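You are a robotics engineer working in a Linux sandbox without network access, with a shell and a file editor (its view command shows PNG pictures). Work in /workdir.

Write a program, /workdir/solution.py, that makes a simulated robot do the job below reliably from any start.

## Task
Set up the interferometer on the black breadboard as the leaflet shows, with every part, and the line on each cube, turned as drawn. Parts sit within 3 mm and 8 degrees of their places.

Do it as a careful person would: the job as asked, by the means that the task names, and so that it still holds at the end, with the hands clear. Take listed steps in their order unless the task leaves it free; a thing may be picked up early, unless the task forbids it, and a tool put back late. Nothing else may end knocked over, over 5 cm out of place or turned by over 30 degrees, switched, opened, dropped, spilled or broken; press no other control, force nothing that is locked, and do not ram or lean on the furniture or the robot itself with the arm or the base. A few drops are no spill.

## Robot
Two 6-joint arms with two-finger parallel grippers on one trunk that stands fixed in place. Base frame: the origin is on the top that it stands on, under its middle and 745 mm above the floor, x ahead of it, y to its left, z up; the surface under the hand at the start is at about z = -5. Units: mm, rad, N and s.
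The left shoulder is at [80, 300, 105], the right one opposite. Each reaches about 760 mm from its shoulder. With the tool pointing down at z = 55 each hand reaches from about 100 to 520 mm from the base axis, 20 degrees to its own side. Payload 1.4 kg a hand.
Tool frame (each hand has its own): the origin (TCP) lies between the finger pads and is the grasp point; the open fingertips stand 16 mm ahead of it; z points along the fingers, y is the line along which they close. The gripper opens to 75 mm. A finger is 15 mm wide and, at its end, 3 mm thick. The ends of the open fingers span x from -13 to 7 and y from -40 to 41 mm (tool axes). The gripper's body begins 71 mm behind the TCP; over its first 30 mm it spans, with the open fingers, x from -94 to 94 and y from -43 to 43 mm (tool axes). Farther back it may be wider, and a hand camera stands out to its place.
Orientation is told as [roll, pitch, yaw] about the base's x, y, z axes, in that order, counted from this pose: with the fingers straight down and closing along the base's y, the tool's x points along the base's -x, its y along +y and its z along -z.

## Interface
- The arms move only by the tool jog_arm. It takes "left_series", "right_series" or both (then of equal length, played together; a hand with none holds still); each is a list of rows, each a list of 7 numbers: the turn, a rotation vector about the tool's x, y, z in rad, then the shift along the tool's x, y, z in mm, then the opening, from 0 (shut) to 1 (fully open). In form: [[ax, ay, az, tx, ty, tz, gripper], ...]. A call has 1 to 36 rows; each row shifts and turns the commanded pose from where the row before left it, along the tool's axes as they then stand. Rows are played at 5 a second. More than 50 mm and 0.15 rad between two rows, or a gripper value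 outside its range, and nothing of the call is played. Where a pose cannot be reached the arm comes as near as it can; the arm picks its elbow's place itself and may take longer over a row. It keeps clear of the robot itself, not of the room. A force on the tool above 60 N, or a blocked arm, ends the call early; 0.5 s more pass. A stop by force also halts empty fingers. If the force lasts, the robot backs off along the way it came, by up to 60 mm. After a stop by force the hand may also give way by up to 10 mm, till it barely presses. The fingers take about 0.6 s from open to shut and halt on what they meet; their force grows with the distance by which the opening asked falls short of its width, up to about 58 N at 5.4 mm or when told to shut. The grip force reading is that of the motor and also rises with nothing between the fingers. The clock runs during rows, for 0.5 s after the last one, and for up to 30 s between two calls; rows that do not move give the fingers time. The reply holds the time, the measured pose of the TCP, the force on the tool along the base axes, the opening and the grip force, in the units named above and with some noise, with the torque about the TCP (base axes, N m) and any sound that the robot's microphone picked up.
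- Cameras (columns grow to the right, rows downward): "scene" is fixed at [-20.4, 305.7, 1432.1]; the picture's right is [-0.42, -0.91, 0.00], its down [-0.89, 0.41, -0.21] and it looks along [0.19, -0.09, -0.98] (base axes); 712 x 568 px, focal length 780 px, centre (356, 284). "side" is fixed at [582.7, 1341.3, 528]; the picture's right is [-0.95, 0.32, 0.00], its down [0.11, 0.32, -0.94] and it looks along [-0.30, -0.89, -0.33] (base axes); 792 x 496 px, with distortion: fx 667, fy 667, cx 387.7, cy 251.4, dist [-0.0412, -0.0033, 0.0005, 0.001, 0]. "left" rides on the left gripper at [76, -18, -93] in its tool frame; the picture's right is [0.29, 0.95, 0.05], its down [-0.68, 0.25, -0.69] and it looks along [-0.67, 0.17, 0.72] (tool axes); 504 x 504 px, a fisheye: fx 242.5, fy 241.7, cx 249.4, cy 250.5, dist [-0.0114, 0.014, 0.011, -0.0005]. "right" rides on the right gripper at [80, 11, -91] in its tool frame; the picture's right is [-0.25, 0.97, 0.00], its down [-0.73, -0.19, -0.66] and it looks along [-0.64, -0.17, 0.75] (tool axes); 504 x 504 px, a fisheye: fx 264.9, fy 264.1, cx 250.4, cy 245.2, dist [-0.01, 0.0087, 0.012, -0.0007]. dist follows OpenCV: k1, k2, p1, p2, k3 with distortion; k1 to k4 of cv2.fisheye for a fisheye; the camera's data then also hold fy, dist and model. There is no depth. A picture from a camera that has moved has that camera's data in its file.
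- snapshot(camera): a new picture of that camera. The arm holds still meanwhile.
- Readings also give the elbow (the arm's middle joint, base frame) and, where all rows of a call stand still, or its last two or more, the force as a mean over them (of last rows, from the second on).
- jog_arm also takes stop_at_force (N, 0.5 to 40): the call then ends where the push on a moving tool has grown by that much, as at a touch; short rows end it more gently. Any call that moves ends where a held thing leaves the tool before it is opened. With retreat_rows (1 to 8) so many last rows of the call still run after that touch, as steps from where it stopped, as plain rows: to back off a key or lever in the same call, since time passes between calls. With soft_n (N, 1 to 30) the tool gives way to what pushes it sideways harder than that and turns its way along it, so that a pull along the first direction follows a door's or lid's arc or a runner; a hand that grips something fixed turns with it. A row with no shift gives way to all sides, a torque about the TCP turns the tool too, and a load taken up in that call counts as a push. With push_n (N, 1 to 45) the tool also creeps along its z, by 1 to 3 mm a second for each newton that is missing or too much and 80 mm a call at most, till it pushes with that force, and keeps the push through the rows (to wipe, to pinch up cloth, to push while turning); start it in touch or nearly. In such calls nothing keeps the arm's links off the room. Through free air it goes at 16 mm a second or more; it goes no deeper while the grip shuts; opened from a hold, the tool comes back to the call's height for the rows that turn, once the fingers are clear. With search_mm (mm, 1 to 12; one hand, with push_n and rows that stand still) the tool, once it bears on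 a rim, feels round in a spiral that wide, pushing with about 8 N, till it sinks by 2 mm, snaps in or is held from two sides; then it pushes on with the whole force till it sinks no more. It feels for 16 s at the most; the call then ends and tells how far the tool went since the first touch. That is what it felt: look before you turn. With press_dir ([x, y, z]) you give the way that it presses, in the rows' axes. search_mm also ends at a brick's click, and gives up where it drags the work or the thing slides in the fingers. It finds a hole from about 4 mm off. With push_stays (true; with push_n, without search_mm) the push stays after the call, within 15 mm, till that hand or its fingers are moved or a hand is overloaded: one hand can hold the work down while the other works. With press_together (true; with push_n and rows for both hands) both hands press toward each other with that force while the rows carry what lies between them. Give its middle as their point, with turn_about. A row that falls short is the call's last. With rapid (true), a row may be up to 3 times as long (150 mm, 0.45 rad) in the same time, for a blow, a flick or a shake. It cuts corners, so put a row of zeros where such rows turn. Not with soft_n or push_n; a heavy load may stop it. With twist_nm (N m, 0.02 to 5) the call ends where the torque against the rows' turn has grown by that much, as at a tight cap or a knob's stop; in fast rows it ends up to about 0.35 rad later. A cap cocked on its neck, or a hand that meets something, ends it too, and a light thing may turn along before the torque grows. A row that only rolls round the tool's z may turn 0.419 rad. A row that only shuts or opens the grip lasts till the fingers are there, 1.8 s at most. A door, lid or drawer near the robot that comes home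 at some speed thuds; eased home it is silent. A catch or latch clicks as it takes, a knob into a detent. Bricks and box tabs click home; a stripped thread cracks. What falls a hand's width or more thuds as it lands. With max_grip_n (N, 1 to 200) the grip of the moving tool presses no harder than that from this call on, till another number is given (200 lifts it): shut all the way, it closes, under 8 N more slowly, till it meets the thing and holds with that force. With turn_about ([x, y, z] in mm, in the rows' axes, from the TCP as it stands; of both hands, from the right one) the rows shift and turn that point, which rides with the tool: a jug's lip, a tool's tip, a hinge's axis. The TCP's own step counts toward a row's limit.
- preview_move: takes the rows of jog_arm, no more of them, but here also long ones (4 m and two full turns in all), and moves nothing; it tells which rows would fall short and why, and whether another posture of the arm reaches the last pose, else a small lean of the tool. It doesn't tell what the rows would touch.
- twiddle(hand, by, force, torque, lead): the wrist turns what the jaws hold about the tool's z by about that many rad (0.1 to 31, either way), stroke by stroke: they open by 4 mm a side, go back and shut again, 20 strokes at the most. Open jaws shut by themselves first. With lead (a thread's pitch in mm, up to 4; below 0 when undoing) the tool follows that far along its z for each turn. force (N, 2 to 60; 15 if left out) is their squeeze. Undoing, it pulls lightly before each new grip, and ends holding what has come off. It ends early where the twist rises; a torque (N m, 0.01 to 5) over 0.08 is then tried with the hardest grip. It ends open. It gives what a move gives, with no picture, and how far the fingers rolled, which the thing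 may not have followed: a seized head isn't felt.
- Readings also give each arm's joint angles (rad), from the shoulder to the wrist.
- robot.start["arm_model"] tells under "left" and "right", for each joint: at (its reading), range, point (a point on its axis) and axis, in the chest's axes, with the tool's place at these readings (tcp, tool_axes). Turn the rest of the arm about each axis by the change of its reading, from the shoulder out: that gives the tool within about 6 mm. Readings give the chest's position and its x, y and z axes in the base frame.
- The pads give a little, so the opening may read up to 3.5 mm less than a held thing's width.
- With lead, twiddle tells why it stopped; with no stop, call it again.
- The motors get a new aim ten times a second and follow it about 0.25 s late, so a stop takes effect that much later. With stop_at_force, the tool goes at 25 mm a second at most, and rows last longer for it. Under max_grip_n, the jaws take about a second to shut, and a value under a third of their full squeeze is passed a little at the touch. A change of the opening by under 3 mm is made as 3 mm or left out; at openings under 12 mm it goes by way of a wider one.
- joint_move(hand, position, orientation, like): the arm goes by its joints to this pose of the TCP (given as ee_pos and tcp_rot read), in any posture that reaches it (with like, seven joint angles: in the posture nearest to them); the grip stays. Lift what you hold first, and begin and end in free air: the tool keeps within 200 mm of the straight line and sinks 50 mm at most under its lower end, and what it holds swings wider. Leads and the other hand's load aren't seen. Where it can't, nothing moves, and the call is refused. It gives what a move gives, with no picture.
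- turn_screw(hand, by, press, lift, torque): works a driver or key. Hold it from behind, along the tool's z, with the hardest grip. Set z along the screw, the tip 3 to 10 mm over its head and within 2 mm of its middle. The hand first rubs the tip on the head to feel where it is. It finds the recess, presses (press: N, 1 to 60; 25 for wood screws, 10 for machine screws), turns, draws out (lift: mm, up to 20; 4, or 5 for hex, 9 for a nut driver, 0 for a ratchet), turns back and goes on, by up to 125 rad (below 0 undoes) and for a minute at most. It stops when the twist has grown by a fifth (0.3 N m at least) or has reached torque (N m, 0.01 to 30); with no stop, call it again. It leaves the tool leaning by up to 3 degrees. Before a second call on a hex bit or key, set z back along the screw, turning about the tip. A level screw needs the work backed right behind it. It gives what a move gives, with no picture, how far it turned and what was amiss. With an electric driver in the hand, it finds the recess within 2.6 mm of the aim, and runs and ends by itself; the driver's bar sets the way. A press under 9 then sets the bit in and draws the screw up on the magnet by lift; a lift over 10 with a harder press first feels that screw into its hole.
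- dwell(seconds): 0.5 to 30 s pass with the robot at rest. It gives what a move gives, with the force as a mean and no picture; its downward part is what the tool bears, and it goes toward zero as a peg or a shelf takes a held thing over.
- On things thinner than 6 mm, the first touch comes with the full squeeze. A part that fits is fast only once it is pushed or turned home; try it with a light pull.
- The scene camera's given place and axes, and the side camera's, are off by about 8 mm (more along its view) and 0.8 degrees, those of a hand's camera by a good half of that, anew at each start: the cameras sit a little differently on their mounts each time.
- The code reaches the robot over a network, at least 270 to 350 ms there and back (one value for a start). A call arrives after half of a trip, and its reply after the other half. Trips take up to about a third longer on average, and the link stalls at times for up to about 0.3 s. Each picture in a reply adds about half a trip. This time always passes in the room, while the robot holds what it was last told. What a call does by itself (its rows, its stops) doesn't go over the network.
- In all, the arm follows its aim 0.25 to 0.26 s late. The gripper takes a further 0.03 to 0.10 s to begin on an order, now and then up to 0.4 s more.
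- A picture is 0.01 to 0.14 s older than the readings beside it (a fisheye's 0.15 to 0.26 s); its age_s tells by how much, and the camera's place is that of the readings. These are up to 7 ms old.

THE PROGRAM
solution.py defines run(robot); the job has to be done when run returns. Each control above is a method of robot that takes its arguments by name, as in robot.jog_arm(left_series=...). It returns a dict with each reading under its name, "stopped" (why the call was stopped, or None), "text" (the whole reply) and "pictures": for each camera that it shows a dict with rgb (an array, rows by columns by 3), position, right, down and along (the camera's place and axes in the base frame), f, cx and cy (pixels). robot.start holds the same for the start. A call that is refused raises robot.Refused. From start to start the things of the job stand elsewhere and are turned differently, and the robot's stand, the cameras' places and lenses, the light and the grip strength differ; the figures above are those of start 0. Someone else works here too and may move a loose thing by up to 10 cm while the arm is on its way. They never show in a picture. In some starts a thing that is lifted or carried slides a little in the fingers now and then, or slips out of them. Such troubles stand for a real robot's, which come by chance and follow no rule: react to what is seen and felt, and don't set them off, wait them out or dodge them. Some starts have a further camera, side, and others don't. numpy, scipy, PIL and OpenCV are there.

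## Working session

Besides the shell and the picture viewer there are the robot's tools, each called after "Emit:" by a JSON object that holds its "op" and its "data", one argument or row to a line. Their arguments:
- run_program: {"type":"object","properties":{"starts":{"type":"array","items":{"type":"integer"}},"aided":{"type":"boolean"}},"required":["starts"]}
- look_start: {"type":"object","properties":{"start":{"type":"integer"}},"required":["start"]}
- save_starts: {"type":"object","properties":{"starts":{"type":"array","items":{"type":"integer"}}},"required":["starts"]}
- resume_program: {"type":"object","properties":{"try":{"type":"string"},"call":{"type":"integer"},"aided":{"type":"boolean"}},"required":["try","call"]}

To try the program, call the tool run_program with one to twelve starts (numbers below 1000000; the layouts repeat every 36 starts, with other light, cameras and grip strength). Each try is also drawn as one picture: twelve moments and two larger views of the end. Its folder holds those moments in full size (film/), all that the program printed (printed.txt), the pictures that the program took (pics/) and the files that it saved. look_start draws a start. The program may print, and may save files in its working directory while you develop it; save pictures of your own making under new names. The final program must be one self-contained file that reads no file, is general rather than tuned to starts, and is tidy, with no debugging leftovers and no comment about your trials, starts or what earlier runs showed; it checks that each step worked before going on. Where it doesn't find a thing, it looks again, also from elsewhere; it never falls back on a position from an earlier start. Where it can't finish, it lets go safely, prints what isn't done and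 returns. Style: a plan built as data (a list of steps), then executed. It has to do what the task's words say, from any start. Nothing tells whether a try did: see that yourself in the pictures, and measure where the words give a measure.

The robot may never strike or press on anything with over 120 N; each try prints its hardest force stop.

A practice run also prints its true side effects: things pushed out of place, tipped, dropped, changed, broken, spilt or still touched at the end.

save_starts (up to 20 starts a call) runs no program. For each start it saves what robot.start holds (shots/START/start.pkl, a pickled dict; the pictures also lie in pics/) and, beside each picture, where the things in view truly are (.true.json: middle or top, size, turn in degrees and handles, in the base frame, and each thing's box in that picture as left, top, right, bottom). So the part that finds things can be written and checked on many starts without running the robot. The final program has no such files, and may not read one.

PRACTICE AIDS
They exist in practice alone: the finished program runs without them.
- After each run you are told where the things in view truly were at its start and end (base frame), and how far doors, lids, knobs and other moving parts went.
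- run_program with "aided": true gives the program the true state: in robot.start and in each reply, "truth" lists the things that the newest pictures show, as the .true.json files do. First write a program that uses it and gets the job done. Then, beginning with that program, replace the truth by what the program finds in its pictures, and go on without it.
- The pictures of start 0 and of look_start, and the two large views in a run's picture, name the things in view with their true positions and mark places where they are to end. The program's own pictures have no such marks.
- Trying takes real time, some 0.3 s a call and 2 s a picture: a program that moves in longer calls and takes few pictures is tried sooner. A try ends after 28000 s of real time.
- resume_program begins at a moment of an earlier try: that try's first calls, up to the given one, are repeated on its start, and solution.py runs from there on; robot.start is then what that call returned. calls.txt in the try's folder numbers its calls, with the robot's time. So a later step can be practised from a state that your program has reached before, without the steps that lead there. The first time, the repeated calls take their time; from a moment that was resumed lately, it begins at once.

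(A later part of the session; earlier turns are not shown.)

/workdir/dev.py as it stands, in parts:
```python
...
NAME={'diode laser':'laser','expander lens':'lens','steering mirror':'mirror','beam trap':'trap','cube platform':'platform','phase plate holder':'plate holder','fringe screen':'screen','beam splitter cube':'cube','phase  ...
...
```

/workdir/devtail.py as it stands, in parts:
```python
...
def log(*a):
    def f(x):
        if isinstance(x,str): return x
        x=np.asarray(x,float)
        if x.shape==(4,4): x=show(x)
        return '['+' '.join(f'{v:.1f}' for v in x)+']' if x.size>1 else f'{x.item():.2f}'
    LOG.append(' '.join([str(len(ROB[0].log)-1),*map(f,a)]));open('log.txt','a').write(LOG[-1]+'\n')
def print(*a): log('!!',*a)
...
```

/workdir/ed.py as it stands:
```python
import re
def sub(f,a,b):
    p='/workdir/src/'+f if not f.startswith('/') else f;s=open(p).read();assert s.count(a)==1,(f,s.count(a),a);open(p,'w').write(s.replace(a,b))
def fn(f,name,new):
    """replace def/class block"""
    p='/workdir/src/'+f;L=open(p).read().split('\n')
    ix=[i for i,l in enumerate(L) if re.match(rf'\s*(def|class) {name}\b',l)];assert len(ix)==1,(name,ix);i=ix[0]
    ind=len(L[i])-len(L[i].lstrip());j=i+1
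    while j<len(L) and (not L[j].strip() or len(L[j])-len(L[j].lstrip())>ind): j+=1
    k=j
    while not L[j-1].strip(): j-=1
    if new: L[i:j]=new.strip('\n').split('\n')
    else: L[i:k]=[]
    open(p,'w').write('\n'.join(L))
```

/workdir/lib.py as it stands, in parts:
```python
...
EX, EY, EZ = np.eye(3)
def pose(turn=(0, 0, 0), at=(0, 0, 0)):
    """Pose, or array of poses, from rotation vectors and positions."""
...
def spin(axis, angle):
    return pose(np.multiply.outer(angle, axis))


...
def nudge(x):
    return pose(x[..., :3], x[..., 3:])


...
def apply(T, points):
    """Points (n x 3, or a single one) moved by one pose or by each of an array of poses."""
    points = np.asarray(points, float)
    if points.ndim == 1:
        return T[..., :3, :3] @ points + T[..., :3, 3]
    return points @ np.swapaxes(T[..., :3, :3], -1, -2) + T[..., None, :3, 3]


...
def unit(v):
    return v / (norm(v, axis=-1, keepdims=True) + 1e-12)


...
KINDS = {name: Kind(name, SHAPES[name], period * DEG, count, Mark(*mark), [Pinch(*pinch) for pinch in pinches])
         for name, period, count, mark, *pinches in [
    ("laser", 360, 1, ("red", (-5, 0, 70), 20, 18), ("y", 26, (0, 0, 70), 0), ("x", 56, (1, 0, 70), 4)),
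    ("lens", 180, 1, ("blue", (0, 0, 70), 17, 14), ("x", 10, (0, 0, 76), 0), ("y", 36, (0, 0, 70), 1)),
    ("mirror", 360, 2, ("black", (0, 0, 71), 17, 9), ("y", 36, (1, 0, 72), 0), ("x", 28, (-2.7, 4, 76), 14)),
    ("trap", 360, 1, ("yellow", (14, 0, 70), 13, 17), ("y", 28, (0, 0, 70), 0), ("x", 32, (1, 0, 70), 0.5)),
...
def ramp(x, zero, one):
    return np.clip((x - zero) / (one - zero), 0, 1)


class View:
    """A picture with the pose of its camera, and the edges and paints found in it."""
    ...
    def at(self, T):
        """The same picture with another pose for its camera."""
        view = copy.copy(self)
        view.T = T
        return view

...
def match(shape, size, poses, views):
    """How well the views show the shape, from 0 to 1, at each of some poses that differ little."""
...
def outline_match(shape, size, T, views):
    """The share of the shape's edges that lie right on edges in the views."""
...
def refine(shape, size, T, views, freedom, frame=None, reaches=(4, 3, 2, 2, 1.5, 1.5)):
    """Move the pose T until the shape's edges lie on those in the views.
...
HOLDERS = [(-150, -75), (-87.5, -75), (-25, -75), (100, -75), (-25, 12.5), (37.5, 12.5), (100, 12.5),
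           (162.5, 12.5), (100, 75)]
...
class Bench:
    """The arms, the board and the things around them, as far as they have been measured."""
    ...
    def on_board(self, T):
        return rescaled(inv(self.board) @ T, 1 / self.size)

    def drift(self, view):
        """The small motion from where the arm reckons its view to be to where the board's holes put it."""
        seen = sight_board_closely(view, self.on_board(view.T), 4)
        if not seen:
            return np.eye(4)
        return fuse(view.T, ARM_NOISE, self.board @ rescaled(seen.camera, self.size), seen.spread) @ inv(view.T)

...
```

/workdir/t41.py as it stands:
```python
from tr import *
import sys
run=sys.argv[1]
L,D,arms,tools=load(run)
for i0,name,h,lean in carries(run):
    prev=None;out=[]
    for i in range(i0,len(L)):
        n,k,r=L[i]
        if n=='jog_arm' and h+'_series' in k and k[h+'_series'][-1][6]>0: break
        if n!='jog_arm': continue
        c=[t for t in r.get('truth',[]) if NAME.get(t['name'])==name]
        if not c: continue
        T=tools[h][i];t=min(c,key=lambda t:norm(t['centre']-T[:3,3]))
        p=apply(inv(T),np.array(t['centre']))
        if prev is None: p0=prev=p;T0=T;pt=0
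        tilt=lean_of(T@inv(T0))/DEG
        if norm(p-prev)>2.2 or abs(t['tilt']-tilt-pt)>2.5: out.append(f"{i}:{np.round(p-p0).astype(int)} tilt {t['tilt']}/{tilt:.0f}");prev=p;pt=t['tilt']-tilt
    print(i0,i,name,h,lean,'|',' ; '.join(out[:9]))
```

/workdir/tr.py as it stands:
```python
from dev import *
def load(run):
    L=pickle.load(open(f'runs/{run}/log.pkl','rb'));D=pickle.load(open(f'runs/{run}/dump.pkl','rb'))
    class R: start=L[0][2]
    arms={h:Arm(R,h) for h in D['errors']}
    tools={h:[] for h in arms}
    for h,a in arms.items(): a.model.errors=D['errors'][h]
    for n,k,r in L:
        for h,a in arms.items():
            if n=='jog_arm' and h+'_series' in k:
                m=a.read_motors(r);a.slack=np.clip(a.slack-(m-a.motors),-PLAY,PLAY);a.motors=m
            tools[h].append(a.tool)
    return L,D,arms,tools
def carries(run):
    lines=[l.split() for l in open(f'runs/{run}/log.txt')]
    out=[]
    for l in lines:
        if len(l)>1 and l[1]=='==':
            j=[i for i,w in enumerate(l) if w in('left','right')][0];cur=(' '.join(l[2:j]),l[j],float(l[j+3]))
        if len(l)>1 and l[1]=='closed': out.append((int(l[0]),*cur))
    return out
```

```bash
cd /workdir; sed -i "s/a.model.errors=D\['errors'\]\[h\]/a.model.set_errors(D['errors'][h])/" tr.py; cat >> tr.py <<'E'
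def mid(kind,size): s=KINDS[kind].shape;return size*(s.low+s.high)/2
def to_mine(L,D):
    """rigid motion from the true frame to mine"""
    A,B=[],[]
    for d in D['dump']:
        if d['f']!='fit_near' or d['kind'] in('mirror',): continue
        p=apply(d['fit'],mid(d['kind'],D['size']))
        c=[np.array(t['centre']) for t in L[d['views'][0][0]][2].get('truth',[]) if NAME.get(t['name'])==d['kind']]
        if c:
            c=min(c,key=lambda c:norm(c-p))
            if norm(c-p)<15: A.append(c);B.append(p)
    A,B=np.array(A),np.array(B)
    from scipy.optimize import least_squares as ls
    r=ls(lambda x:(apply(nudge(x*[.01,.01,.01,1,1,1]),A)-B).ravel(),np.zeros(6),loss='cauchy')
    return nudge(r.x*[.01,.01,.01,1,1,1]),np.median(np.abs(r.fun.reshape(-1,3)),0)
E
sed -i "s/^for i0,name,h,lean in carries/W,res=to_mine(L,D);print(run,nudge_of(W)\/np.repeat([DEG,1],3),res)\nfor i0,name,h,lean in carries/; s/p=apply(inv(T),np.array(t\['centre'\]))/p=apply(inv(T)@W,np.array(t['centre']))/; s/out\[:9\]/out[:6]/; s/^    print(i0/    if out: print(i0/" t41.py; for s in 0 3 7 21; do python t41.py 016_start$s; done
```

```text
016_start0 [-0.05  0.12  0.28  1.16 -2.05  4.24] [0.54 0.3  0.32]
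518 765 plate holder left -30.0 | 548:[3 0 5] tilt 2/1 ; 560:[1 0 3] tilt 12/11 ; 562:[2 0 4] tilt 12/12 ; 575:[3 1 2] tilt 1/4 ; 602:[ 5 -1  3] tilt 3/6 ; 644:[4 0 2] tilt 7/13
1048 1214 plate left -42.0 | 1103:[-1 -2  0] tilt 8/8 ; 1116:[0 0 0] tilt 8/8 ; 1130:[-1 -2 -1] tilt 6/7 ; 1194:[-2  0 -1] tilt 16/16 ; 1205:[-1 -2  0] tilt 21/21 ; 1209:[ 0  1 -1] tilt 19/20
1258 1430 plate holder left -18.0 | 1266:[2 0 4] tilt 4/4 ; 1322:[1 0 6] tilt 1/1
1486 1521 cube right -30.0 | 1490:[2 1 1] tilt 0/0 ; 1504:[0 0 0] tilt 1/1
1760 1955 cube left -30.0 | 1764:[0 2 2] tilt 1/1 ; 1776:[0 1 0] tilt 2/2 ; 1826:[-1  3  1] tilt 5/5 ; 1828:[1 2 1] tilt 4/5 ; 1938:[ 0  1 -1] tilt 4/4 ; 1940:[0 2 1] tilt 4/4
016_start3 [-0.    0.04 -0.29 -3.41 -1.81  3.31] [0.59 0.48 0.27]
161 223 platform right -24.0 | 165:[ 0 -1  4] tilt 1/1 ; 171:[0 0 3] tilt 2/4
233 239 platform right -30.0 | 237:[ 108 -119  110] tilt 87/0 ; 238:[ 113 -124  118] tilt 77/0
352 505 plate holder right 6.0 | 369:[-2  0  1] tilt 2/2 ; 375:[0 0 0] tilt 6/6 ; 404:[-2  1  6] tilt 5/3 ; 409:[-2  0  9] tilt 6/3 ; 417:[-1  0  6] tilt 5/2 ; 423:[-3  2  8] tilt 25/22
515 536 trap left -24.0 | 519:[ 0 -3  0] tilt 2/2 ; 531:[0 0 0] tilt 2/2 ; 533:[ 1 -4  0] tilt 1/2
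546 578 trap right -24.0 | 547:[ 1  2 -1] tilt 1/0 ; 574:[0 1 1] tilt 1/1
588 634 mirror right -18.0 | 592:[ 1 -1  5] tilt 1/2
784 819 laser right -24.0 | 803:[ 0 -2 -2] tilt 2/2
830 1006 plate right -6.0 | 847:[-2  0  1] tilt 1/1 ; 996:[0 1 0] tilt 0/1
1014 1098 plate right -6.0 | 1020:[-2  1  1] tilt 16/16 ; 1031:[0 0 1] tilt 16/16 ; 1035:[-2  0  1] tilt 15/16 ; 1044:[0 1 0] tilt 9/9 ; 1046:[-2  0 -2] tilt 8/8 ; 1049:[-1  1 -6] tilt 7/8
016_start7 [-0.12 -0.03 -0.85  3.55 -0.03  1.5 ] [0.43 0.36 0.22]
162 181 mirror left -0.0 | 170:[-2  1 -1] tilt 2/1
269 303 laser left -0.0 | 288:[0 2 1] tilt 1/1
339 374 plate holder left -24.0 | 368:[2 0 0] tilt 2/2
527 731 plate left -24.0 | 545:[-1  2  0] tilt 1/1 ; 560:[0 0 1] tilt 0/1 ; 676:[-1  2  1] tilt 2/2 ; 714:[-1  2 -2] tilt 4/3 ; 718:[0 0 0] tilt 2/1
739 974 plate left -18.0 | 816:[-2 -1  0] tilt 5/4 ; 817:[-3  0 -3] tilt 7/6 ; 818:[-1 -1  0] tilt 7/7 ; 855:[-2  0 -3] tilt 4/3 ; 856:[-1  0  0] tilt 4/4 ; 874:[-4  0 -3] tilt 12/11
1062 1078 cube left -24.0 | 1066:[ 0 -3 -2] tilt 2/2 ; 1068:[ 0 -1 -1] tilt 2/2
1110 1126 cube left -24.0 | 1111:[ 1 -2  0] tilt 1/1
1183 1345 cube left -24.0 | 1184:[ 1 -2  0] tilt 0/0 ; 1193:[ 1 -1  1] tilt 1/1 ; 1249:[-1 -2  1] tilt 0/0 ; 1265:[ 1 -1  1] tilt 1/1 ; 1329:[-1 -2  1] tilt 2/1
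1352 1517 cube left -24.0 | 1427:[-1 -1  2] tilt 1/1 ; 1505:[-1 -1  0] tilt 1/1
016_start21 [-0.13  0.14  0.33 -2.81 -0.72  2.68] [0.3  0.19 0.25]
258 277 platform right -24.0 | 268:[-1  1  2] tilt 1/1
284 306 platform right -12.0 | 296:[-2  0 -1] tilt 1/1
316 476 plate holder left -36.0 | 320:[-1 -1 -2] tilt 1/1 ; 334:[ 0  1 -1] tilt 17/17 ; 349:[-1 -1 -2] tilt 27/27 ; 350:[-1  1 -1] tilt 27/27 ; 360:[ 0 -1 -2] tilt 23/23 ; 391:[-2  0 -1] tilt 19/19
485 505 mirror right -36.0 | 500:[ 0 -2 -1] tilt 1/1 ; 502:[ 2  1 -1] tilt 2/1
574 770 plate left -24.0 | 646:[-2  0 -2] tilt 3/3 ; 648:[ 0  0 -1] tilt 3/3
777 977 plate left -12.0 | 781:[-1  1  4] tilt 4/1 ; 783:[0 1 3] tilt 1/3 ; 904:[-1  0  2] tilt 4/2 ; 908:[-1  0  3] tilt 1/3 ; 937:[-2  2  3] tilt 3/6 ; 940:[-1  0  2] tilt 2/6
986 1178 plate left -12.0 | 1010:[ 1 -2  1] tilt 1/1 ; 1031:[ 0  0 -1] tilt 1/1 ; 1033:[ 0 -1  1] tilt 1/1
1185 1374 plate left -12.0 | 1220:[0 0 3] tilt 4/2 ; 1235:[0 0 3] tilt 1/2 ; 1248:[-1  1  1] tilt 0/2 ; 1252:[0 0 3] tilt 1/1 ; 1362:[ 0 -1  0] tilt 0/2
1381 1569 plate left -12.0 | 1385:[-1  1  2] tilt 1/1 ; 1403:[ 0 -1  2] tilt 1/1 ; 1441:[-1  1  1] tilt 0/0 ; 1508:[ 0 -1  1] tilt 1/1 ; 1517:[-1  1  1] tilt 2/2 ; 1521:[ 0 -1  1] tilt 3/2
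1579 1756 plate left -12.0 | 1596:[ 1 -1  2] tilt 1/1 ; 1687:[-1  0  2] tilt 1/2 ; 1690:[ 0 -2  1] tilt 2/2 ; 1712:[ 1 -1  4] tilt 4/1 ; 1733:[ 1 -1  3] tilt 1/2 ; 1736:[ 0 -1  4] tilt 2/0
1767 1986 plate left -12.0 | 1793:[-1  1  2] tilt 0/0 ; 1802:[ 1 -1  1] tilt 0/0 ; 1835:[-1  0  0] tilt 4/3 ; 1839:[ 0 -1  2] tilt 2/2 ; 1848:[-1  1  2] tilt 9/9 ; 1860:[ 0 -1  2] tilt 6/5
2046 2252 plate holder left -30.0 | 2214:[3 0 2] tilt 19/19 ; 2230:[1 0 1] tilt 20/20 ; 2244:[3 0 2] tilt 3/3
2259 2291 plate holder left -24.0 | 2263:[2 2 0] tilt 2/2 ; 2269:[0 1 1] tilt 2/2
2327 2413 cube right -30.0 | 2342:[ 2 -2 -1] tilt 1/1 ; 2347:[0 0 0] tilt 1/1 ; 2390:[-3  1  0] tilt 38/37
2423 2494 cube left -18.0 | 2458:[-1  2  0] tilt 1/1 ; 2460:[1 0 0] tilt 1/1
2549 2581 screen left -18.0 | 2550:[ 2 -1  3] tilt 1/0 ; 2553:[ 2 -1  4] tilt 0/2
2588 2617 cube left -60.0 | 2594:[3 0 1] tilt 4/7 ; 2600:[0 1 2] tilt 6/10 ; 2601:[-1  1  1] tilt 5/7 ; 2603:[-5 -2  0] tilt 19/17 ; 2605:[-6 -7  1] tilt 31/29 ; 2607:[-7 -9  2] tilt 39/36
2812 2839 cube right -36.0 | 2817:[-2  2  2] tilt 6/6 ; 2820:[ 0  0 -1] tilt 12/11 ; 2830:[-2  1 -1] tilt 4/5 ; 2832:[-3 -1 -2] tilt 5/4 ; 2834:[-5 -4 -1] tilt 15/14 ; 2835:[-7 -5 -3] tilt 19/18
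```

```bash
cd /workdir; awk '$1>=404 && $1<=522' runs/016_start7/log.txt | grep -v "no hand" | cut -c1-130; echo;  awk '$1>=1055 && $1<=1104' runs/016_start7/log.txt | cut -c1-130
```

```text
404 look 0.51 [0.0 0.0 -0.9 0.1 0.0 0.1]
404 == plate left 3.45 5.82 -30.00 42.80 [387.0 -108.8 3.5]
407 look 0.53 [0.0 0.0 0.0 0.1 -1.0 0.0]
413 closed -0.82 [-0.1 0.1 0.1 2.2 -0.0 3.5]
415 held [4.2 4.7] [-0.0 -1.2 0.9 -0.7 -0.2 0.4] [-0.3 -1.6 0.1]
415 berth 0.00 10.57
418 held [4.1 4.6] [0.5 1.3 -0.5 0.3 0.1 -0.1] [-1.2 -0.3 -0.1]
424 held [4.7 4.7] [-0.3 0.3 -0.4 -0.1 0.1 0.2] [0.0 0.2 -0.1]
433 over [0.1 -1.9 4.2] [0.1 0.5 -0.6]
434 lower -3.00 [10.4 -4.7 15.1]
434 MISS
437 held [4.4 4.4] [-0.2 0.0 0.1 0.0 -0.0 -0.0] [-0.0 0.1 -0.0]
443 held [4.8 4.9] [0.1 0.1 -0.2 -0.1 0.1 0.2] [0.2 -0.1 -0.1]
449 over [-0.6 0.1 3.7] [-0.3 -0.0 0.2]
450 lower -3.00 [-0.3 0.2 4.1]
450 MISS
453 held [4.9 5.1] [0.4 1.5 -0.5 -0.9 0.4 1.7] [0.6 0.0 -1.1]
459 held [5.2 5.2] [-0.1 0.1 -0.2 -0.1 0.1 0.2] [0.1 0.1 -0.1]
461 over [0.1 -0.2 3.1] [0.2 0.6 0.2]
462 lower -3.00 [1.6 -1.0 3.5]
462 MISS
465 held [4.8 4.8] [0.1 -0.1 -0.1 0.0 0.0 0.1] [0.1 -0.0 -0.1]
471 held [5.1 5.1] [0.0 0.1 0.1 -0.2 0.1 0.3] [0.3 0.0 -0.2]
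474 over [-0.4 -0.2 2.0] [0.3 0.9 0.1]
475 lower -3.00 [0.2 0.6 2.9]
475 MISS
478 held [5.1 5.0] [-0.0 0.1 -0.1 0.0 0.0 0.0] [-0.1 0.0 -0.0]
484 held [5.2 5.2] [0.1 0.8 -0.3 -0.7 0.3 1.2] [0.7 0.1 -0.7]
488 over [-0.5 0.1 3.3] [-0.1 -0.1 -0.3]
489 lower -3.00 [1.6 -0.7 3.2]
489 MISS
492 held [5.0 4.9] [0.1 0.2 -0.0 0.2 -0.0 -0.2] [-0.4 -0.1 0.1]
498 held [5.2 5.2] [-0.1 -0.3 0.2 0.1 -0.1 -0.3] [-0.1 0.0 0.2]
501 over [0.0 -0.1 3.3] [0.3 0.8 -0.0]
502 lower -3.00 [4.9 -2.7 13.7]
502 MISS
505 held [4.9 5.0] [0.0 -0.5 0.0 -0.0 0.1 0.1] [0.4 0.0 -0.0]
511 held [5.2 5.2] [-0.0 0.3 0.1 0.2 -0.1 -0.4] [-0.6 -0.0 0.2]
515 over [0.3 -0.4 0.4] [0.4 0.6 -0.2]
516 lower -3.00 [2.6 -1.5 2.7]
520 look 0.36 [0.0 0.0 10.7 -1.1 4.3 0.4]
520 == plate left 1.85 5.82 -24.00 37.70 [316.3 198.7 59.1]

1055 look 0.39 [0.0 0.0 1.0 0.7 -0.0 -0.1]
1055 !! Setback: no hand can get at a plate.
1055 == cube left 6.57 24.24 -24.00 24.76 [141.8 117.2 -1.4]
1058 look 0.66 [0.0 0.0 0.5 -0.6 -0.7 -0.1]
1062 closed -0.44 [-0.3 0.4 0.2 0.5 0.8 0.9]
1064 held [5.5 6.6] [-1.8 -0.6 -0.2 0.7 -0.1 -0.5] [-0.1 0.8 0.3]
1064 berth 2.00 0.00
1067 held [6.1 6.1] [-0.0 0.2 -0.2 -0.1 -0.0 0.2] [-0.0 -0.1 -0.1]
1073 held [6.3 6.3] [-0.1 -0.3 0.0 0.1 -0.0 -0.1] [0.0 0.0 0.1]
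1075 over [1.5 0.9 4.0] [-0.2 -0.2 -0.1]
1076 lower -3.00 [1.2 -0.9 0.0]
1080 look 0.72 [0.0 0.0 -1.3 -2.9 -1.4 -0.2]
1080 == cube left 5.70 24.24 -24.00 24.76 [142.6 -159.3 -1.5]
1083 look 0.70 [0.0 0.0 0.2 -0.1 0.5 -0.0]
1086 closed -0.44 [-0.0 -0.6 0.3 -0.5 -0.6 0.1]
1088 held [5.8 6.2] [-1.7 -0.6 -0.3 -0.1 -0.1 0.1] [0.7 -0.1 0.0]
1088 berth 2.00 0.00
1091 held [5.8 5.9] [-0.4 -1.0 0.1 -0.3 0.1 0.5] [0.6 -0.7 -0.3]
1097 held [6.1 6.1] [0.7 0.9 -0.3 0.1 0.0 -0.2] [-0.6 0.4 0.1]
1099 over [1.4 -0.2 3.4] [-0.2 -0.1 0.0]
1100 lower -3.00 [0.4 -2.1 -0.1]
1104 look 0.67 [0.0 0.0 -1.3 -2.2 -0.1 -0.1]
1104 == cube left 5.70 24.24 -24.00 24.76 [141.2 -159.4 -1.5]
```

```bash
cd /workdir; cat > t42.py <<'E'
from tr import *
import sys
from multiprocessing import Pool
def extract(run):
    L,D,arms,tools=load(run);W,_=to_mine(L,D);s=D['size'];B=D['board'];out=[]
    lines=[l.split() for l in open(f'runs/{run}/log.txt')]
    C=carries(run)
    for (i0,name,h,lean),i1 in zip(C,[c[0] for c in C[1:]]+[1e9]):
        R=[d for d in D['dump'] if d['f']=='fit_held' and i0<=d['i']<i1]
        if len(R)<3: continue
        miss=sum(1 for l in lines if len(l)>1 and l[1]=='MISS' and i0<=int(l[0])<i1)
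        for i in range(i0,len(L)):
            n,k,r=L[i]
            if n=='jog_arm' and h+'_series' in k and k[h+'_series'][-1][6]>0: break
        idx=[R[0]['views'][0][0]]+[v[0] for v in R[2]['views']]
        tru=[]
        for j in range(idx[1],idx[-1]+1):
            c=[t for t in L[j][2].get('truth',[]) if NAME.get(t['name'])==name]
            if c and L[j][0]=='snapshot': T=tools[h][j];t=min(c,key=lambda t:norm(t['centre']-T[:3,3]));tru.append(apply(inv(T)@W,np.array(t['centre'])))
        out.append(dict(run=run,i0=i0,name=name,h=h,lean=lean,miss=miss,s=s,B=B,prior=R[0]['args'][0],old=R[2]['fit'],mount=arms[h].model.mount,
            pics=[L[j][2]['pictures'][h] for j in idx],tools=[tools[h][j] for j in idx],end=tools[h][i-1],tru=np.mean(tru,0) if tru else None))
    return out
A=[]
for st in (0,3,7,21): A+=extract(f'016_start{st}')
pickle.dump(A,open('b/held16.pkl','wb'));print(len(A))
E
python t42.py; cat src/b_shapes.py | sed -n 40,119p; grep -n "def sight_board_closely" -A32 src/e_board.py; grep -n "ARM_NOISE" src/*.py | head -3
```

```text
80
    def outline(self, eye, gap):
        """The same for a cylinder's two sides, as seen from the eye."""
        towards = apply(inv(self.T), eye)
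        spread = np.arccos(min(1, self.half[0] / (norm(towards[:2]) + 1e-9)))
        along = np.outer(spaced(-self.half[2], self.half[2], gap), EZ)
        angles = np.arctan2(towards[1], towards[0]) + np.array([-spread, spread])
        return self.placed([(along + apply(spin(EZ, a), EX * self.half[0]), EZ) for a in angles])

    def faces(self, gap):
        """Points on the faces, with their outward normals."""
        spans = [spaced(-h, h, gap) for h in self.half]
        flats = [(grid(*spans[:i], [side * h], *spans[i + 1:]), side * np.eye(3)[i])
                 for i, h in enumerate(self.half) for side in (-1, 1)]
        if not self.round:
            return self.placed(flats)
        ring = self.ring(gap)
        return self.placed([(p[norm(p[:, :2], axis=1) < self.half[0] - 1], n) for p, n in flats[4:]]
                           + [(ring * self.half[0] + z * EZ, ring) for z in spans[2]])


def box(x, y, z, paint, turn=(0, 0, 0)):
    """Each extent is a (low, high) pair or, if it is centred, a length."""
    spans = np.array([s if np.ndim(s) else (-s / 2, s / 2) for s in (x, y, z)], float)
    return Solid(pose(turn) @ pose(at=spans.mean(1)), np.ptp(spans, axis=1) / 2, paint)


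def barrel(x, radius, paint, y=0, z=70):
    half = [radius, radius, np.ptp(x) / 2]
    return Solid(pose(EY * np.pi / 2, [np.mean(x), y, z]), half, paint, round=True)


def pillar(z, radius, paint, detail=1):
    return Solid(shift(z=np.mean(z)), [radius, radius, np.ptp(z) / 2], paint, round=True, detail=detail)


class Shape:
    """A thing made of solids, with sample points on its edges and faces."""

    def __init__(self, *solids, gap=3.5):
        self.solids, self.gap = solids, gap
        points, along = (np.vstack(c) for c in zip(*[s.edges(gap) for s in solids]))
        keep = np.abs(self.distance(points)) < 0.2
        self.edge_points, self.edge_along = points[keep], along[keep]
        faces = [(*s.faces(1.2 * gap), s.paint) for s in solids if s.paint]
        points = np.vstack([p for p, _, _ in faces])
        normals = np.vstack([n for _, n, _ in faces])
        paints = np.concatenate([[paint] * len(p) for p, _, paint in faces])
        keep = (self.distance(points + 0.3 * normals) > 0.2) & (self.distance(points - 0.1 * normals) < 0)
        self.skin, self.normals, self.paints = points[keep], normals[keep], paints[keep]
        self.outlines = [s.edges(6)[0] for s in solids if s.paint]
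        self.low, self.high = self.edge_points.min(0), self.edge_points.max(0)
        self.middle = (self.low + self.high) / 2
        self.radius = norm(self.high - self.low) / 2

    def distance(self, points):
        """Signed distance from the surface; a cavity cuts the solids listed before it."""
        d = np.inf
        for solid in self.solids:
            d = np.minimum(d, solid.distance(points)) if solid.paint else np.maximum(d, -solid.distance(points))
        return d

    def hides(self, points, eye):
        """Which points on or near the shape it hides from the eye."""
        steps = np.geomspace(1.2, 2 * self.radius, 16)
        return self.distance(points[:, None] + unit(eye - points)[:, None] * steps[:, None]).min(1) < -0.12

    @lru_cache(maxsize=6000)
    def seen_from(self, *eye):
        """Visible edge points, their directions, and the visible face points by their paint."""
        eye = np.array(eye)
        sides = [s.outline(eye, self.gap) for s in self.solids if s.round and s.paint]
        points = np.vstack([self.edge_points] + [p for p, _ in sides])
        along = np.vstack([self.edge_along] + [a for _, a in sides])
        edge = ~self.hides(points, eye) & (np.abs(np.sum(unit(eye - points) * along, 1)) < 0.95)
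        face = np.sum(unit(eye - self.skin) * self.normals, 1) > 0.3
        face[face] = ~self.hides(self.skin[face], eye)
        return points[edge], along[edge], {paint: self.skin[face & (self.paints == paint)]
                                           for paint in np.unique(self.paints[face])}


102:def sight_board_closely(view, camera, within=2.0):
103-    """The same, from a camera pose that is already good to a few mm."""
104-    image = BoardImage(view, camera)
105-    cells = (image.rings / PITCH).round()
106-    ok = (norm(image.rings - cells * PITCH, axis=1) < within) & np.all(np.abs(cells) <= LAST_HOLE, 1)
107-    if ok.sum() < 10:
108-        return None
109-    holes, pixels = on_plane(cells[ok] * PITCH), image.pixels(on_plane(image.rings[ok]))
110-    camera = resect(view.lens, camera, holes, pixels)
111-    ok = norm(view.lens.project(apply(inv(camera), holes)) - pixels, axis=1) < 0.7
112-    if ok.sum() < max(10, len(ok) / 2):
113-        return None
114-    moved = view.lens.project(apply(inv(camera @ nudge(np.vstack([np.zeros(6), 1e-4 * np.eye(6)]))), holes[ok]))
115-    J = (moved[1:] - moved[0]).reshape(6, -1) / 1e-4 / RING_NOISE
116-    return BoardSighting(camera, ok.sum(), inv(J @ J.T + 1e-6 * np.eye(6)))
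117-
118-
119-def resect(lens, camera, points, pixels):
120-    def error(x):
121-        return (lens.project(apply(inv(camera @ nudge(x)), points)) - pixels).ravel()
122-
123-    x = least_squares(error, np.zeros(6), loss="soft_l1", f_scale=0.3, x_scale=[0.01] * 3 + [2] * 3).x
124-    return camera @ nudge(x)
125-
126-
127-def find_board(view):
128-    """Rough poses of the board in an overhead view, from its red beam lines; best first."""
129-    step, corner, height = 2.0, np.array([-50.0, -800.0]), 8.0
130-    xy = np.stack(np.meshgrid(np.arange(400), np.arange(850)), -1) * step + corner
131-    image = sample(view.rgb, view.project(on_plane(xy) + EZ * height))
132-    lines = cv2.GaussianBlur(np.clip(redness(image), -0.02, 0.06), (0, 0), 1.5)
133-    found = []
134-    for yaw, size in grid(np.arange(0, 360, 3) * DEG, (0.93, 0.98, 1.03, 1.08)):
src/c_kinematics.py:22:ARM_NOISE = np.diag([0.09 * DEG] * 3 + [0.35] * 3) ** 2
src/e_board.py:158:        (q, seen.camera, whiten(seen.spread + ARM_NOISE)) for h, q, seen in sightings if h == hand])]
src/i_bench.py:70:        return fuse(view.T, ARM_NOISE, self.board @ rescaled(seen.camera, self.size), seen.spread) @ inv(view.T)
```

```bash
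cd /workdir; cat > t43.py <<'E'
from tr import *
from multiprocessing import Pool
A=pickle.load(open('b/held16.pkl','rb'))
def fit2(kind,size,views,T,down,free):
    frame=pose(at=np.zeros(3))@spin(EY,np.arctan2(down[0],down[2]))
    slides=np.arange(-6,16,1.5)
    starts=pose(at=np.outer(slides,frame[:3,2]))@T
    sc=match(kind.shape,size,starts,views)
    fits=[refine(kind.shape,size,st,views,free,frame,reaches=(3,2,1.5,1.5)) for st in [T,*starts[np.argsort(-sc)[:4]]]]
    return max(fits,key=lambda f:outline_match(kind.shape,size,f,views)*(1-0.1*ramp(norm((f-T)[:3,3]),1,10)))
def one(a):
    K=KINDS[a['name']];s=a['s'];V=[View(p,T@a['mount']) for p,T in zip(a['pics'],a['tools'])];H=[v.at(a['mount']) for v in V]
    down=-a['tools'][0][2,:3]
    class b: board=a['B'];size=s
    b.on_board=lambda T:Bench.on_board(b,T)
    dr=Bench.drift(b,V[1])
    f1=(0,0,0,0,0,1.5);f2=(.01,0,.01,0,.4,1.5);f3=(.01,0,.01,.1,.4,1.5);f4=(0,0,0,0,.4,1.5)
    res={'P':a['prior'],'old':a['old'],'slide':fit2(K,s,H[1:2],a['prior'],down,f1),'y':fit2(K,s,H[1:2],a['prior'],down,f4),'side':fit2(K,s,H[1:2],a['prior'],down,f2),'side0':fit2(K,s,H[0:1],a['prior'],down,f2),'x':fit2(K,s,H[1:2],a['prior'],down,f3)}
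    res['side01']=fit2(K,s,H[1:2],res['side0'],down,f1)
    fr=spin(EY,np.arctan2(down[0],down[2]))[:3,:3]
    out={}
    for k,T in res.items():
        e=(apply(T,mid(a['name'],s))-a['tru'])@fr if a['tru'] is not None and a['name']!='mirror' else np.full(3,np.nan)
        foot=apply(dr@a['end'],T[:3,3]);hs=apply(a['B'],s*np.c_[np.array(HOLDERS),np.full(9,4)]);d=(foot-hs)[norm(foot-hs,axis=1).argmin()]
        g=d@a['end'][:3,:3]@fr if norm(d[:2])<8 and a['name'] not in('cube','plate') and not a['miss'] else np.full(3,np.nan)
        out[k]=np.r_[e,g,outline_match(K.shape,s,T,H[1:2])]
    return out
if __name__=='__main__':
    with Pool(2) as p: R=p.map(one,A)
    pickle.dump(R,open('b/held16r.pkl','wb'))
    for k in R[0]:
        X=np.array([r[k] for r in R]);print(k.ljust(7),'med',np.nanmedian(X,0),'rms',np.sqrt(np.nanmean(X**2,0))[:6],'max',np.nanmax(abs(X),0)[:6])
E
OMP_NUM_THREADS=1 python t43.py
```

```text
P       med [ 0.36 -0.04 -0.46  0.74 -0.04 -0.32  0.4 ] rms [1.39 0.52 1.33 1.28 1.03 1.1 ] max [6.46 1.92 3.83 3.6  2.8  2.99]
old     med [ 0.09  0.16 -0.14 -0.06  0.1  -0.44  0.53] rms [2.5  0.57 3.53 0.89 0.78 0.95] max [14.78  1.74 27.15  2.02  2.38  2.63]
slide   med [ 0.36 -0.04 -0.33  0.74 -0.04 -0.12  0.44] rms [1.39 0.52 1.09 1.28 1.03 0.9 ] max [6.46 1.92 6.15 3.6  2.8  2.86]
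y       med [ 0.36 -0.06 -0.42  0.74 -0.13 -0.34  0.48] rms [1.39 0.5  1.26 1.28 0.98 1.  ] max [6.46 1.96 6.08 3.6  2.66 2.85]
side    med [ 0.36 -0.03 -0.45  0.73 -0.01 -0.31  0.49] rms [1.39 0.49 1.17 1.28 0.89 1.08] max [6.46 1.77 6.1  3.6  2.48 2.87]
side0   med [ 0.36 -0.07 -0.5   0.73  0.03 -0.45  0.47] rms [1.39 0.52 1.29 1.28 0.84 1.24] max [6.46 2.02 4.55 3.6  2.08 3.22]
x       med [ 0.35 -0.03 -0.45  0.72 -0.02 -0.3   0.49] rms [1.38 0.49 1.17 1.27 0.9  1.07] max [6.45 1.77 6.1  3.58 2.52 2.86]
side01  med [ 0.36 -0.07 -0.44  0.73  0.03 -0.31  0.48] rms [1.39 0.52 1.24 1.28 0.84 1.09] max [6.46 2.02 6.17 3.6  2.08 2.95]
```

```bash
cd /workdir; cat > t44.py <<'E'
from tr import *
np.set_printoptions(precision=1)
A=pickle.load(open('b/held16.pkl','rb'));R=pickle.load(open('b/held16r.pkl','rb'))
f=lambda x:' '.join('   .' if np.isnan(v) else f'{v:4.1f}' for v in x)
for n,(a,r) in enumerate(zip(A,R)):
    if a['name'] in('cube','plate') and np.abs(r['side'][:3]).max()<1.5: continue
    print(n,a['run'][9:],a['i0'],a['name'][:8],a['h'][0],int(a['lean']),'m',a['miss'],'|',f(r['P'][:5]),'|',f(r['side'][[1,2,4]]),'|',f(r['old'][[0,3]]))
E
python t44.py
```

```text
0 0 280 platform r -30 m 0 |  0.3  1.9  0.3  0.4 -1.7 |  1.8  0.9 -2.1 |  0.3 -0.1
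1 0 318 platform l -12 m 0 |  1.0 -0.2 -1.1  1.0  2.0 | -0.7 -0.4  1.5 | -0.0 -0.4
2 0 518 plate ho l -30 m 15 | -0.1  0.4 -1.1    .    . |  0.1  0.9    . | -3.8    .
3 0 773 plate ho l -24 m 0 |  0.4  0.5 -0.1  0.0  1.8 | -0.0 -0.3  1.0 | -1.2 -2.0
4 0 800 trap l -30 m 0 |  0.1 -0.1 -0.5  0.7 -0.5 | -0.0 -0.3  0.1 | -0.2 -0.1
5 0 826 mirror l 0 m 0 |    .    .    .  0.8 -0.8 |    .    . -1.2 |    .  1.6
6 0 851 screen l -24 m 0 |  0.3  0.4 -0.2  0.7 -0.0 | -0.1 -0.4 -0.5 | -0.0  0.3
7 0 879 mirror r -18 m 0 |    .    .    . -0.0 -0.1 |    .    .  0.4 |    .  0.5
8 0 908 mirror l -12 m 0 |    .    .    . -0.5 -0.2 |    .    . -0.8 |    . -1.2
9 0 935 lens l -18 m 0 |  0.3 -0.2 -0.5  0.9  1.8 |  0.0  0.2  2.5 |  0.6  0.8
10 0 962 laser l -18 m 4 |  0.4 -0.9 -0.8    .    . | -1.2 -0.6    . | -1.9    .
12 0 1258 plate ho l -18 m 11 | -0.7  0.3 -0.3    .    . |  0.0 -0.6    . | -0.7    .
13 0 1439 plate ho l -18 m 1 |  1.4  0.3 -0.5    .    . | -0.6 -0.2    . |  4.1    .
15 0 1533 cube l -30 m 11 |  2.1  0.4 -0.4    .    . | -0.2 -0.6    . |  2.3    .
18 0 1963 cube l -30 m 0 |  2.6  1.2  0.7    .    . |  0.5 -0.5    . |  1.1    .
21 3 161 platform r -24 m 3 |  1.6  0.5 -3.8    .    . |  0.0  0.2    . | -0.8    .
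22 3 352 plate ho r 6 m 9 |  2.0  0.3 -1.0    .    . |  0.1 -0.8    . |  0.7    .
23 3 515 trap l -24 m 0 | -0.5  0.6  0.2 -0.1  1.4 |  0.3  0.3  0.3 | -1.1 -1.3
24 3 546 trap r -24 m 1 |  0.7  0.1 -0.8    .    . |  0.1 -0.1    . |  1.3    .
25 3 588 mirror r -18 m 2 |    .    .    .    .    . |    .    .    . |    .    .
26 3 642 screen r -30 m 2 |  1.7  0.4 -1.3    .    . |  0.3 -2.8    . |  3.8    .
27 3 700 mirror r -12 m 0 |    .    .    .  2.2  0.6 |    .    .  0.4 |    .  0.8
28 3 728 mirror r -6 m 0 |    .    .    .  1.4 -0.7 |    .    . -0.6 |    .  0.9
29 3 755 laser l -24 m 0 |  0.8  0.4 -0.3  1.6  0.1 |  0.2 -1.8 -0.0 | -0.1 -0.3
30 3 784 laser r -24 m 1 |  0.3  0.6  0.7    .    . |  0.3  0.9    . | -0.4    .
31 3 830 plate r -6 m 11 | -2.5  0.2 -0.8    .    . |  0.1 -0.5    . |  1.2    .
32 3 1014 plate r -6 m 3 |  1.7  0.1 -1.4    .    . |  0.0 -0.0    . |  7.7    .
33 7 162 mirror l 0 m 0 |    .    .    .  1.5 -0.9 |    .    . -0.3 |    .  2.0
34 7 189 screen l -24 m 0 |  1.1 -0.2 -0.4  2.0  0.5 | -0.5 -1.0  0.3 |  0.5  0.6
35 7 218 mirror l -12 m 0 |    .    .    .  0.2  0.0 |    .    .  0.4 |    . -0.6
36 7 244 lens l -12 m 0 | -0.1 -0.5 -1.0  0.2 -0.5 | -0.2 -0.6 -0.2 |  0.1  0.1
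37 7 269 laser l 0 m 1 |  0.5 -0.1 -0.5    .    . | -0.0 -1.0    . | -1.1    .
38 7 312 platform l -18 m 0 |  1.0 -0.4 -1.7  0.9 -0.3 | -0.5 -1.2 -0.5 |  0.4 -0.2
39 7 339 plate ho l -24 m 1 | -2.2 -0.5 -0.2    .    . | -0.1  0.9    . | -1.4    .
40 7 384 trap l -30 m 0 | -0.3 -0.1 -2.0  0.9 -0.3 | -0.0 -0.5  0.1 | -0.7  0.3
42 7 527 plate l -24 m 11 | -6.5 -0.2  3.4    .    . | -0.1 -0.2    . |  1.4    .
43 7 739 plate l -18 m 11 |  1.5 -0.6 -0.9    .    . | -1.0 -2.0    . |  1.9    .
44 7 1036 plate ho l -18 m 0 | -3.3  0.2  3.8 -2.8  0.5 |  0.7  2.6  0.9 | -1.2 -1.1
51 7 1352 cube l -24 m 11 |  0.4  0.2 -1.4    .    . |  0.3 -1.7    . | -0.3    .
52 21 176 trap l -24 m 0 |  1.2 -0.2 -1.0  1.5  0.9 | -0.3 -0.8  0.6 |  0.8  0.6
53 21 201 lens l 6 m 0 |  1.8 -0.3 -0.6  0.8  0.2 | -0.1 -2.1  0.6 |  0.5 -0.1
54 21 226 laser l -6 m 0 |  0.2 -0.3 -0.4  0.4  0.2 | -0.4 -0.7 -0.0 | -0.6 -1.0
55 21 258 platform r -24 m 0 |  1.8  0.2 -0.9  3.6 -2.8 |  0.8 -0.9 -1.7 |  0.1  1.3
56 21 284 platform r -12 m 0 |  0.6 -0.1 -0.2  0.9  0.5 | -0.2 -0.7  0.4 |  0.6  0.7
57 21 316 plate ho l -36 m 8 | -0.3 -0.5  0.0    .    . | -0.2 -0.2    . |  3.2    .
58 21 485 mirror r -36 m 0 |    .    .    . -1.0 -1.1 |    .    . -0.2 |    . -0.2
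59 21 514 screen l -12 m 0 | -0.7 -0.1 -0.3  0.3 -0.7 |  0.2  0.5 -0.4 | -0.0  0.7
60 21 541 mirror r -6 m 0 |    .    .    . -0.2  0.2 |    .    . -0.2 |    .  0.2
62 21 777 plate l -12 m 11 |  2.2 -0.8 -3.7    .    . | -0.9 -0.5    . |  1.2    .
63 21 986 plate l -12 m 11 |  1.8 -0.6 -1.3    .    . | -0.8 -1.5    . |  0.5    .
68 21 2046 plate ho l -30 m 11 | -0.2 -0.5  0.2    .    . | -0.3  0.4    . |  2.2    .
69 21 2259 plate ho l -24 m 1 |  0.1 -0.6 -0.8    .    . | -0.4 -0.5    . | -0.0    .
72 21 2423 cube l -18 m 3 | -2.2 -0.2  3.2    .    . |  0.5  1.3    . | -0.3    .
73 21 2549 screen l -18 m 1 | -0.1 -0.0 -3.2    .    . |  0.0  1.3    . |  0.7    .
74 21 2588 cube l -60 m 1 |  0.4 -0.5 -1.6    .    . | -0.8 -6.1    . | -14.8    .
75 21 2727 platform l -30 m 0 | -0.4  0.0  0.4  0.5 -0.4 |  0.2  0.8 -0.5 | -1.1 -0.4
76 21 2754 mirror r -18 m 2 |    .    .    .    .    . |    .    .    . |    .    .
78 21 2955 trap l -6 m 0 |  0.3  0.6 -0.7 -0.9  0.5 |  0.4 -0.6  0.0 | -0.2 -1.3
79 21 2978 platform l -24 m 0 |  0.7 -0.2  0.6  1.7 -1.6 | -0.0  0.3 -1.4 | -0.9 -0.5
```

```bash
cd /workdir; python - <<'E'
from ed import *
sub('t42.py',"        out.append(dict(run=run,","""        lk=[d for d in D['dump'] if d['f']=='fit_near' and d['i']<i0][-1]
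        def tr(j):
            c=[t for t in L[j][2].get('truth',[]) if NAME.get(t['name'])==name];t=min(c,key=lambda t:norm(t['centre']-tools[h][j][:3,3]));return np.r_[apply(W,np.array(t['centre'])),t['tilt']]
        out.append(dict(look=(L[lk['i']][2]['pictures'][h],lk['views'][0][1],lk['views'][0][2]),before=lk['args'][0],fit=lk['fit'],closed=tools[h][i0],t0=tr(lk['i']),t1=tr(i0),t2=tr(idx[0]),run=run,""")
E
python t42.py; cat > t45.py <<'E'
from tr import *
np.set_printoptions(precision=1)
A=pickle.load(open('b/held16.pkl','rb'))
f=lambda x:' '.join('   .' if np.isnan(v) else f'{v:4.1f}' for v in x)
X=[]
for n,a in enumerate(A):
    if a['name']=='mirror' or a['tru'] is None or n in(42,44,72,74,21,62,73): continue
    K=KINDS[a['name']];s=a['s'];v=View(*a['look']);m=mid(a['name'],s)
    down=-a['closed'][2,:3];fr=a['closed'][:3,:3]@spin(EY,np.arctan2(down[0],down[2]))[:3,:3]
    z0=a['fit'].copy();z0[2,3]=a['before'][2,3]
    away=unit((a['fit']-v.T)[:3,3]+[0,0,60]);z0[:2,3]+=away[:2]/away[2]*(z0[2,3]-a['fit'][2,3])
    fixed=refine(K.shape,s,z0,[v],(0,0,.1,2,2,0),reaches=(2,1.5,1.5))
    inhand=apply(a['closed'],a['tru'])
    row=np.r_[(apply(a['fit'],m)-inhand)@fr,(apply(fixed,m)-inhand)@fr,(a['t0'][:3]-inhand)@fr,(a['t1']-a['t0'])[:3]@fr,a['t1'][3],(apply(a['closed']@inv(a['tools'][0]),a['t2'][:3])-inhand)@fr]
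    X.append(row)
    if abs(row[0])>1.2: print(n,a['run'][9:],a['name'][:8].ljust(8),a['h'][0],int(a['lean']),'|',f(row[:3]),'|',f(row[3:6]),'|',f(row[6:9]),'|',f(row[9:13]),'|',f(row[13:]))
X=np.array(X);np.set_printoptions(precision=2);print(X.mean(0));print(X.std(0))
E
python t45.py
```

```text
80Traceback (most recent call last):
  File "<stdin>", line 2, in <module>
  File "/workdir/ed.py", line 3, in sub
    p='/workdir/src/'+f if not f.startswith('/') else f;s=open(p).read();assert s.count(a)==1,(f,s.count(a),a);open(p,'w').write(s.replace(a,b))
                                                          ~~~~^^^
FileNotFoundError: [Errno 2] No such file or directory: '/workdir/src/t42.py'
Traceback (most recent call last):
  File "/workdir/t45.py", line 8, in <module>
    K=KINDS[a['name']];s=a['s'];v=View(*a['look']);m=mid(a['name'],s)
                                        ~^^^^^^^^
KeyError: 'look'
```

```bash
cd /workdir; python - <<'E'
from ed import *
sub('/workdir/t42.py',"        out.append(dict(run=run,","""        lk=[d for d in D['dump'] if d['f']=='fit_near' and d['i']<i0][-1]
        def tr(j):
            c=[t for t in L[j][2].get('truth',[]) if NAME.get(t['name'])==name];t=min(c,key=lambda t:norm(t['centre']-tools[h][j][:3,3]));return np.r_[apply(W,np.array(t['centre'])),t['tilt']]
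        out.append(dict(look=(L[lk['i']][2]['pictures'][h],lk['views'][0][1],lk['views'][0][2]),before=lk['args'][0],fit=lk['fit'],closed=tools[h][i0],t0=tr(lk['i']),t1=tr(i0),t2=tr(idx[0]),run=run,""")
E
python t42.py; python t45.py
```

```text
80
13 0 plate ho l -18 |  1.4  0.5 -0.5 |  1.3  0.6 -0.4 |  0.3  0.6 -0.6 |  0.0  0.0  0.0  1.0 |  0.1 -0.6 -0.7
15 0 cube     l -30 |  2.1 -0.1 -0.5 |  2.5 -0.2 -0.8 |  0.8 -0.3  0.2 |  0.0  0.0  0.0  0.0 |  0.2 -0.1 -0.2
18 0 cube     l -30 |  2.6  0.5  0.7 |  3.0  0.4  0.4 |  1.9 -0.3  0.7 | -0.8  0.6 -1.0  0.0 |  0.3  0.9 -0.1
22 3 plate ho r 6 |  2.0 -0.0 -1.0 |  2.0 -0.0 -0.9 |  1.8  0.8 -0.6 | -0.6 -1.3  0.0  0.0 |  0.8  1.0 -0.6
26 3 screen   r -30 |  1.7  0.9 -1.3 |  1.7  0.9 -1.2 |  0.9  0.3 -1.2 | -1.0  0.0  0.0  0.0 |  0.8  0.8 -1.3
31 3 plate    r -6 | -2.5  0.1 -0.8 | -2.5  0.1 -0.9 |  1.2 -0.5  0.0 |  0.0  0.0  0.0  0.0 |  0.9 -0.8 -0.3
32 3 plate    r -6 |  1.7  0.1 -1.4 |  1.8  0.1 -1.5 |  1.5  0.0 -1.3 |  0.0  0.0  0.0  0.0 |  1.3  0.6 -1.5
39 7 plate ho l -24 | -2.2 -0.5 -0.2 | -2.0 -0.5 -0.5 | -1.9 -1.0 -0.3 |  0.2  1.0  0.0  0.0 | -0.1 -0.4 -0.3
41 7 plate    l -30 |  1.4 -0.6 -0.4 |  1.5 -0.6 -0.3 |  0.7  0.5 -0.6 |  0.0  0.0  0.0  0.0 |  0.6 -0.7 -1.1
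43 7 plate    l -18 |  1.5 -0.2 -0.9 |  1.4 -0.2 -0.8 |  1.4  0.1 -0.5 |  0.0  0.0  0.0  0.0 |  0.5 -1.4 -0.7
52 21 trap     l -24 |  1.2 -0.7 -1.0 |  1.5 -0.8 -1.3 | -0.1 -0.7 -0.9 |  0.5  0.9  0.0  0.0 |  0.3  0.1 -0.2
53 21 lens     l 6 |  1.8 -0.4 -0.6 |  1.8 -0.3 -0.6 |  0.9  0.5  0.1 |  0.0  0.0  0.0  0.0 | -0.1  0.1 -0.3
55 21 platform r -24 |  1.8 -0.1 -0.9 |  1.9 -0.1 -0.9 |  1.4 -0.4 -0.2 |  0.0  0.0 -1.0  0.0 | -0.3  0.3 -0.3
61 21 plate    l -24 |  1.3 -0.2 -1.0 |  1.3 -0.1 -0.9 | -0.1 -0.8  0.5 |  0.1  1.0  0.0  0.0 |  0.2  0.1  0.5
63 21 plate    l -12 |  1.8 -1.1 -1.3 |  1.8 -1.1 -1.3 |  0.9 -1.3 -1.1 | -1.0  2.0  0.0  0.0 |  0.7 -1.2 -1.0
[ 0.47  0.05 -0.49  0.61  0.04 -0.6   0.26 -0.04 -0.23 -0.14  0.16 -0.13  0.18  0.06 -0.16 -0.32]
[0.93 0.66 0.7  0.97 0.66 0.7  0.73 0.79 0.8  0.45 0.92 0.33 0.38 0.58 0.7  0.75]
```

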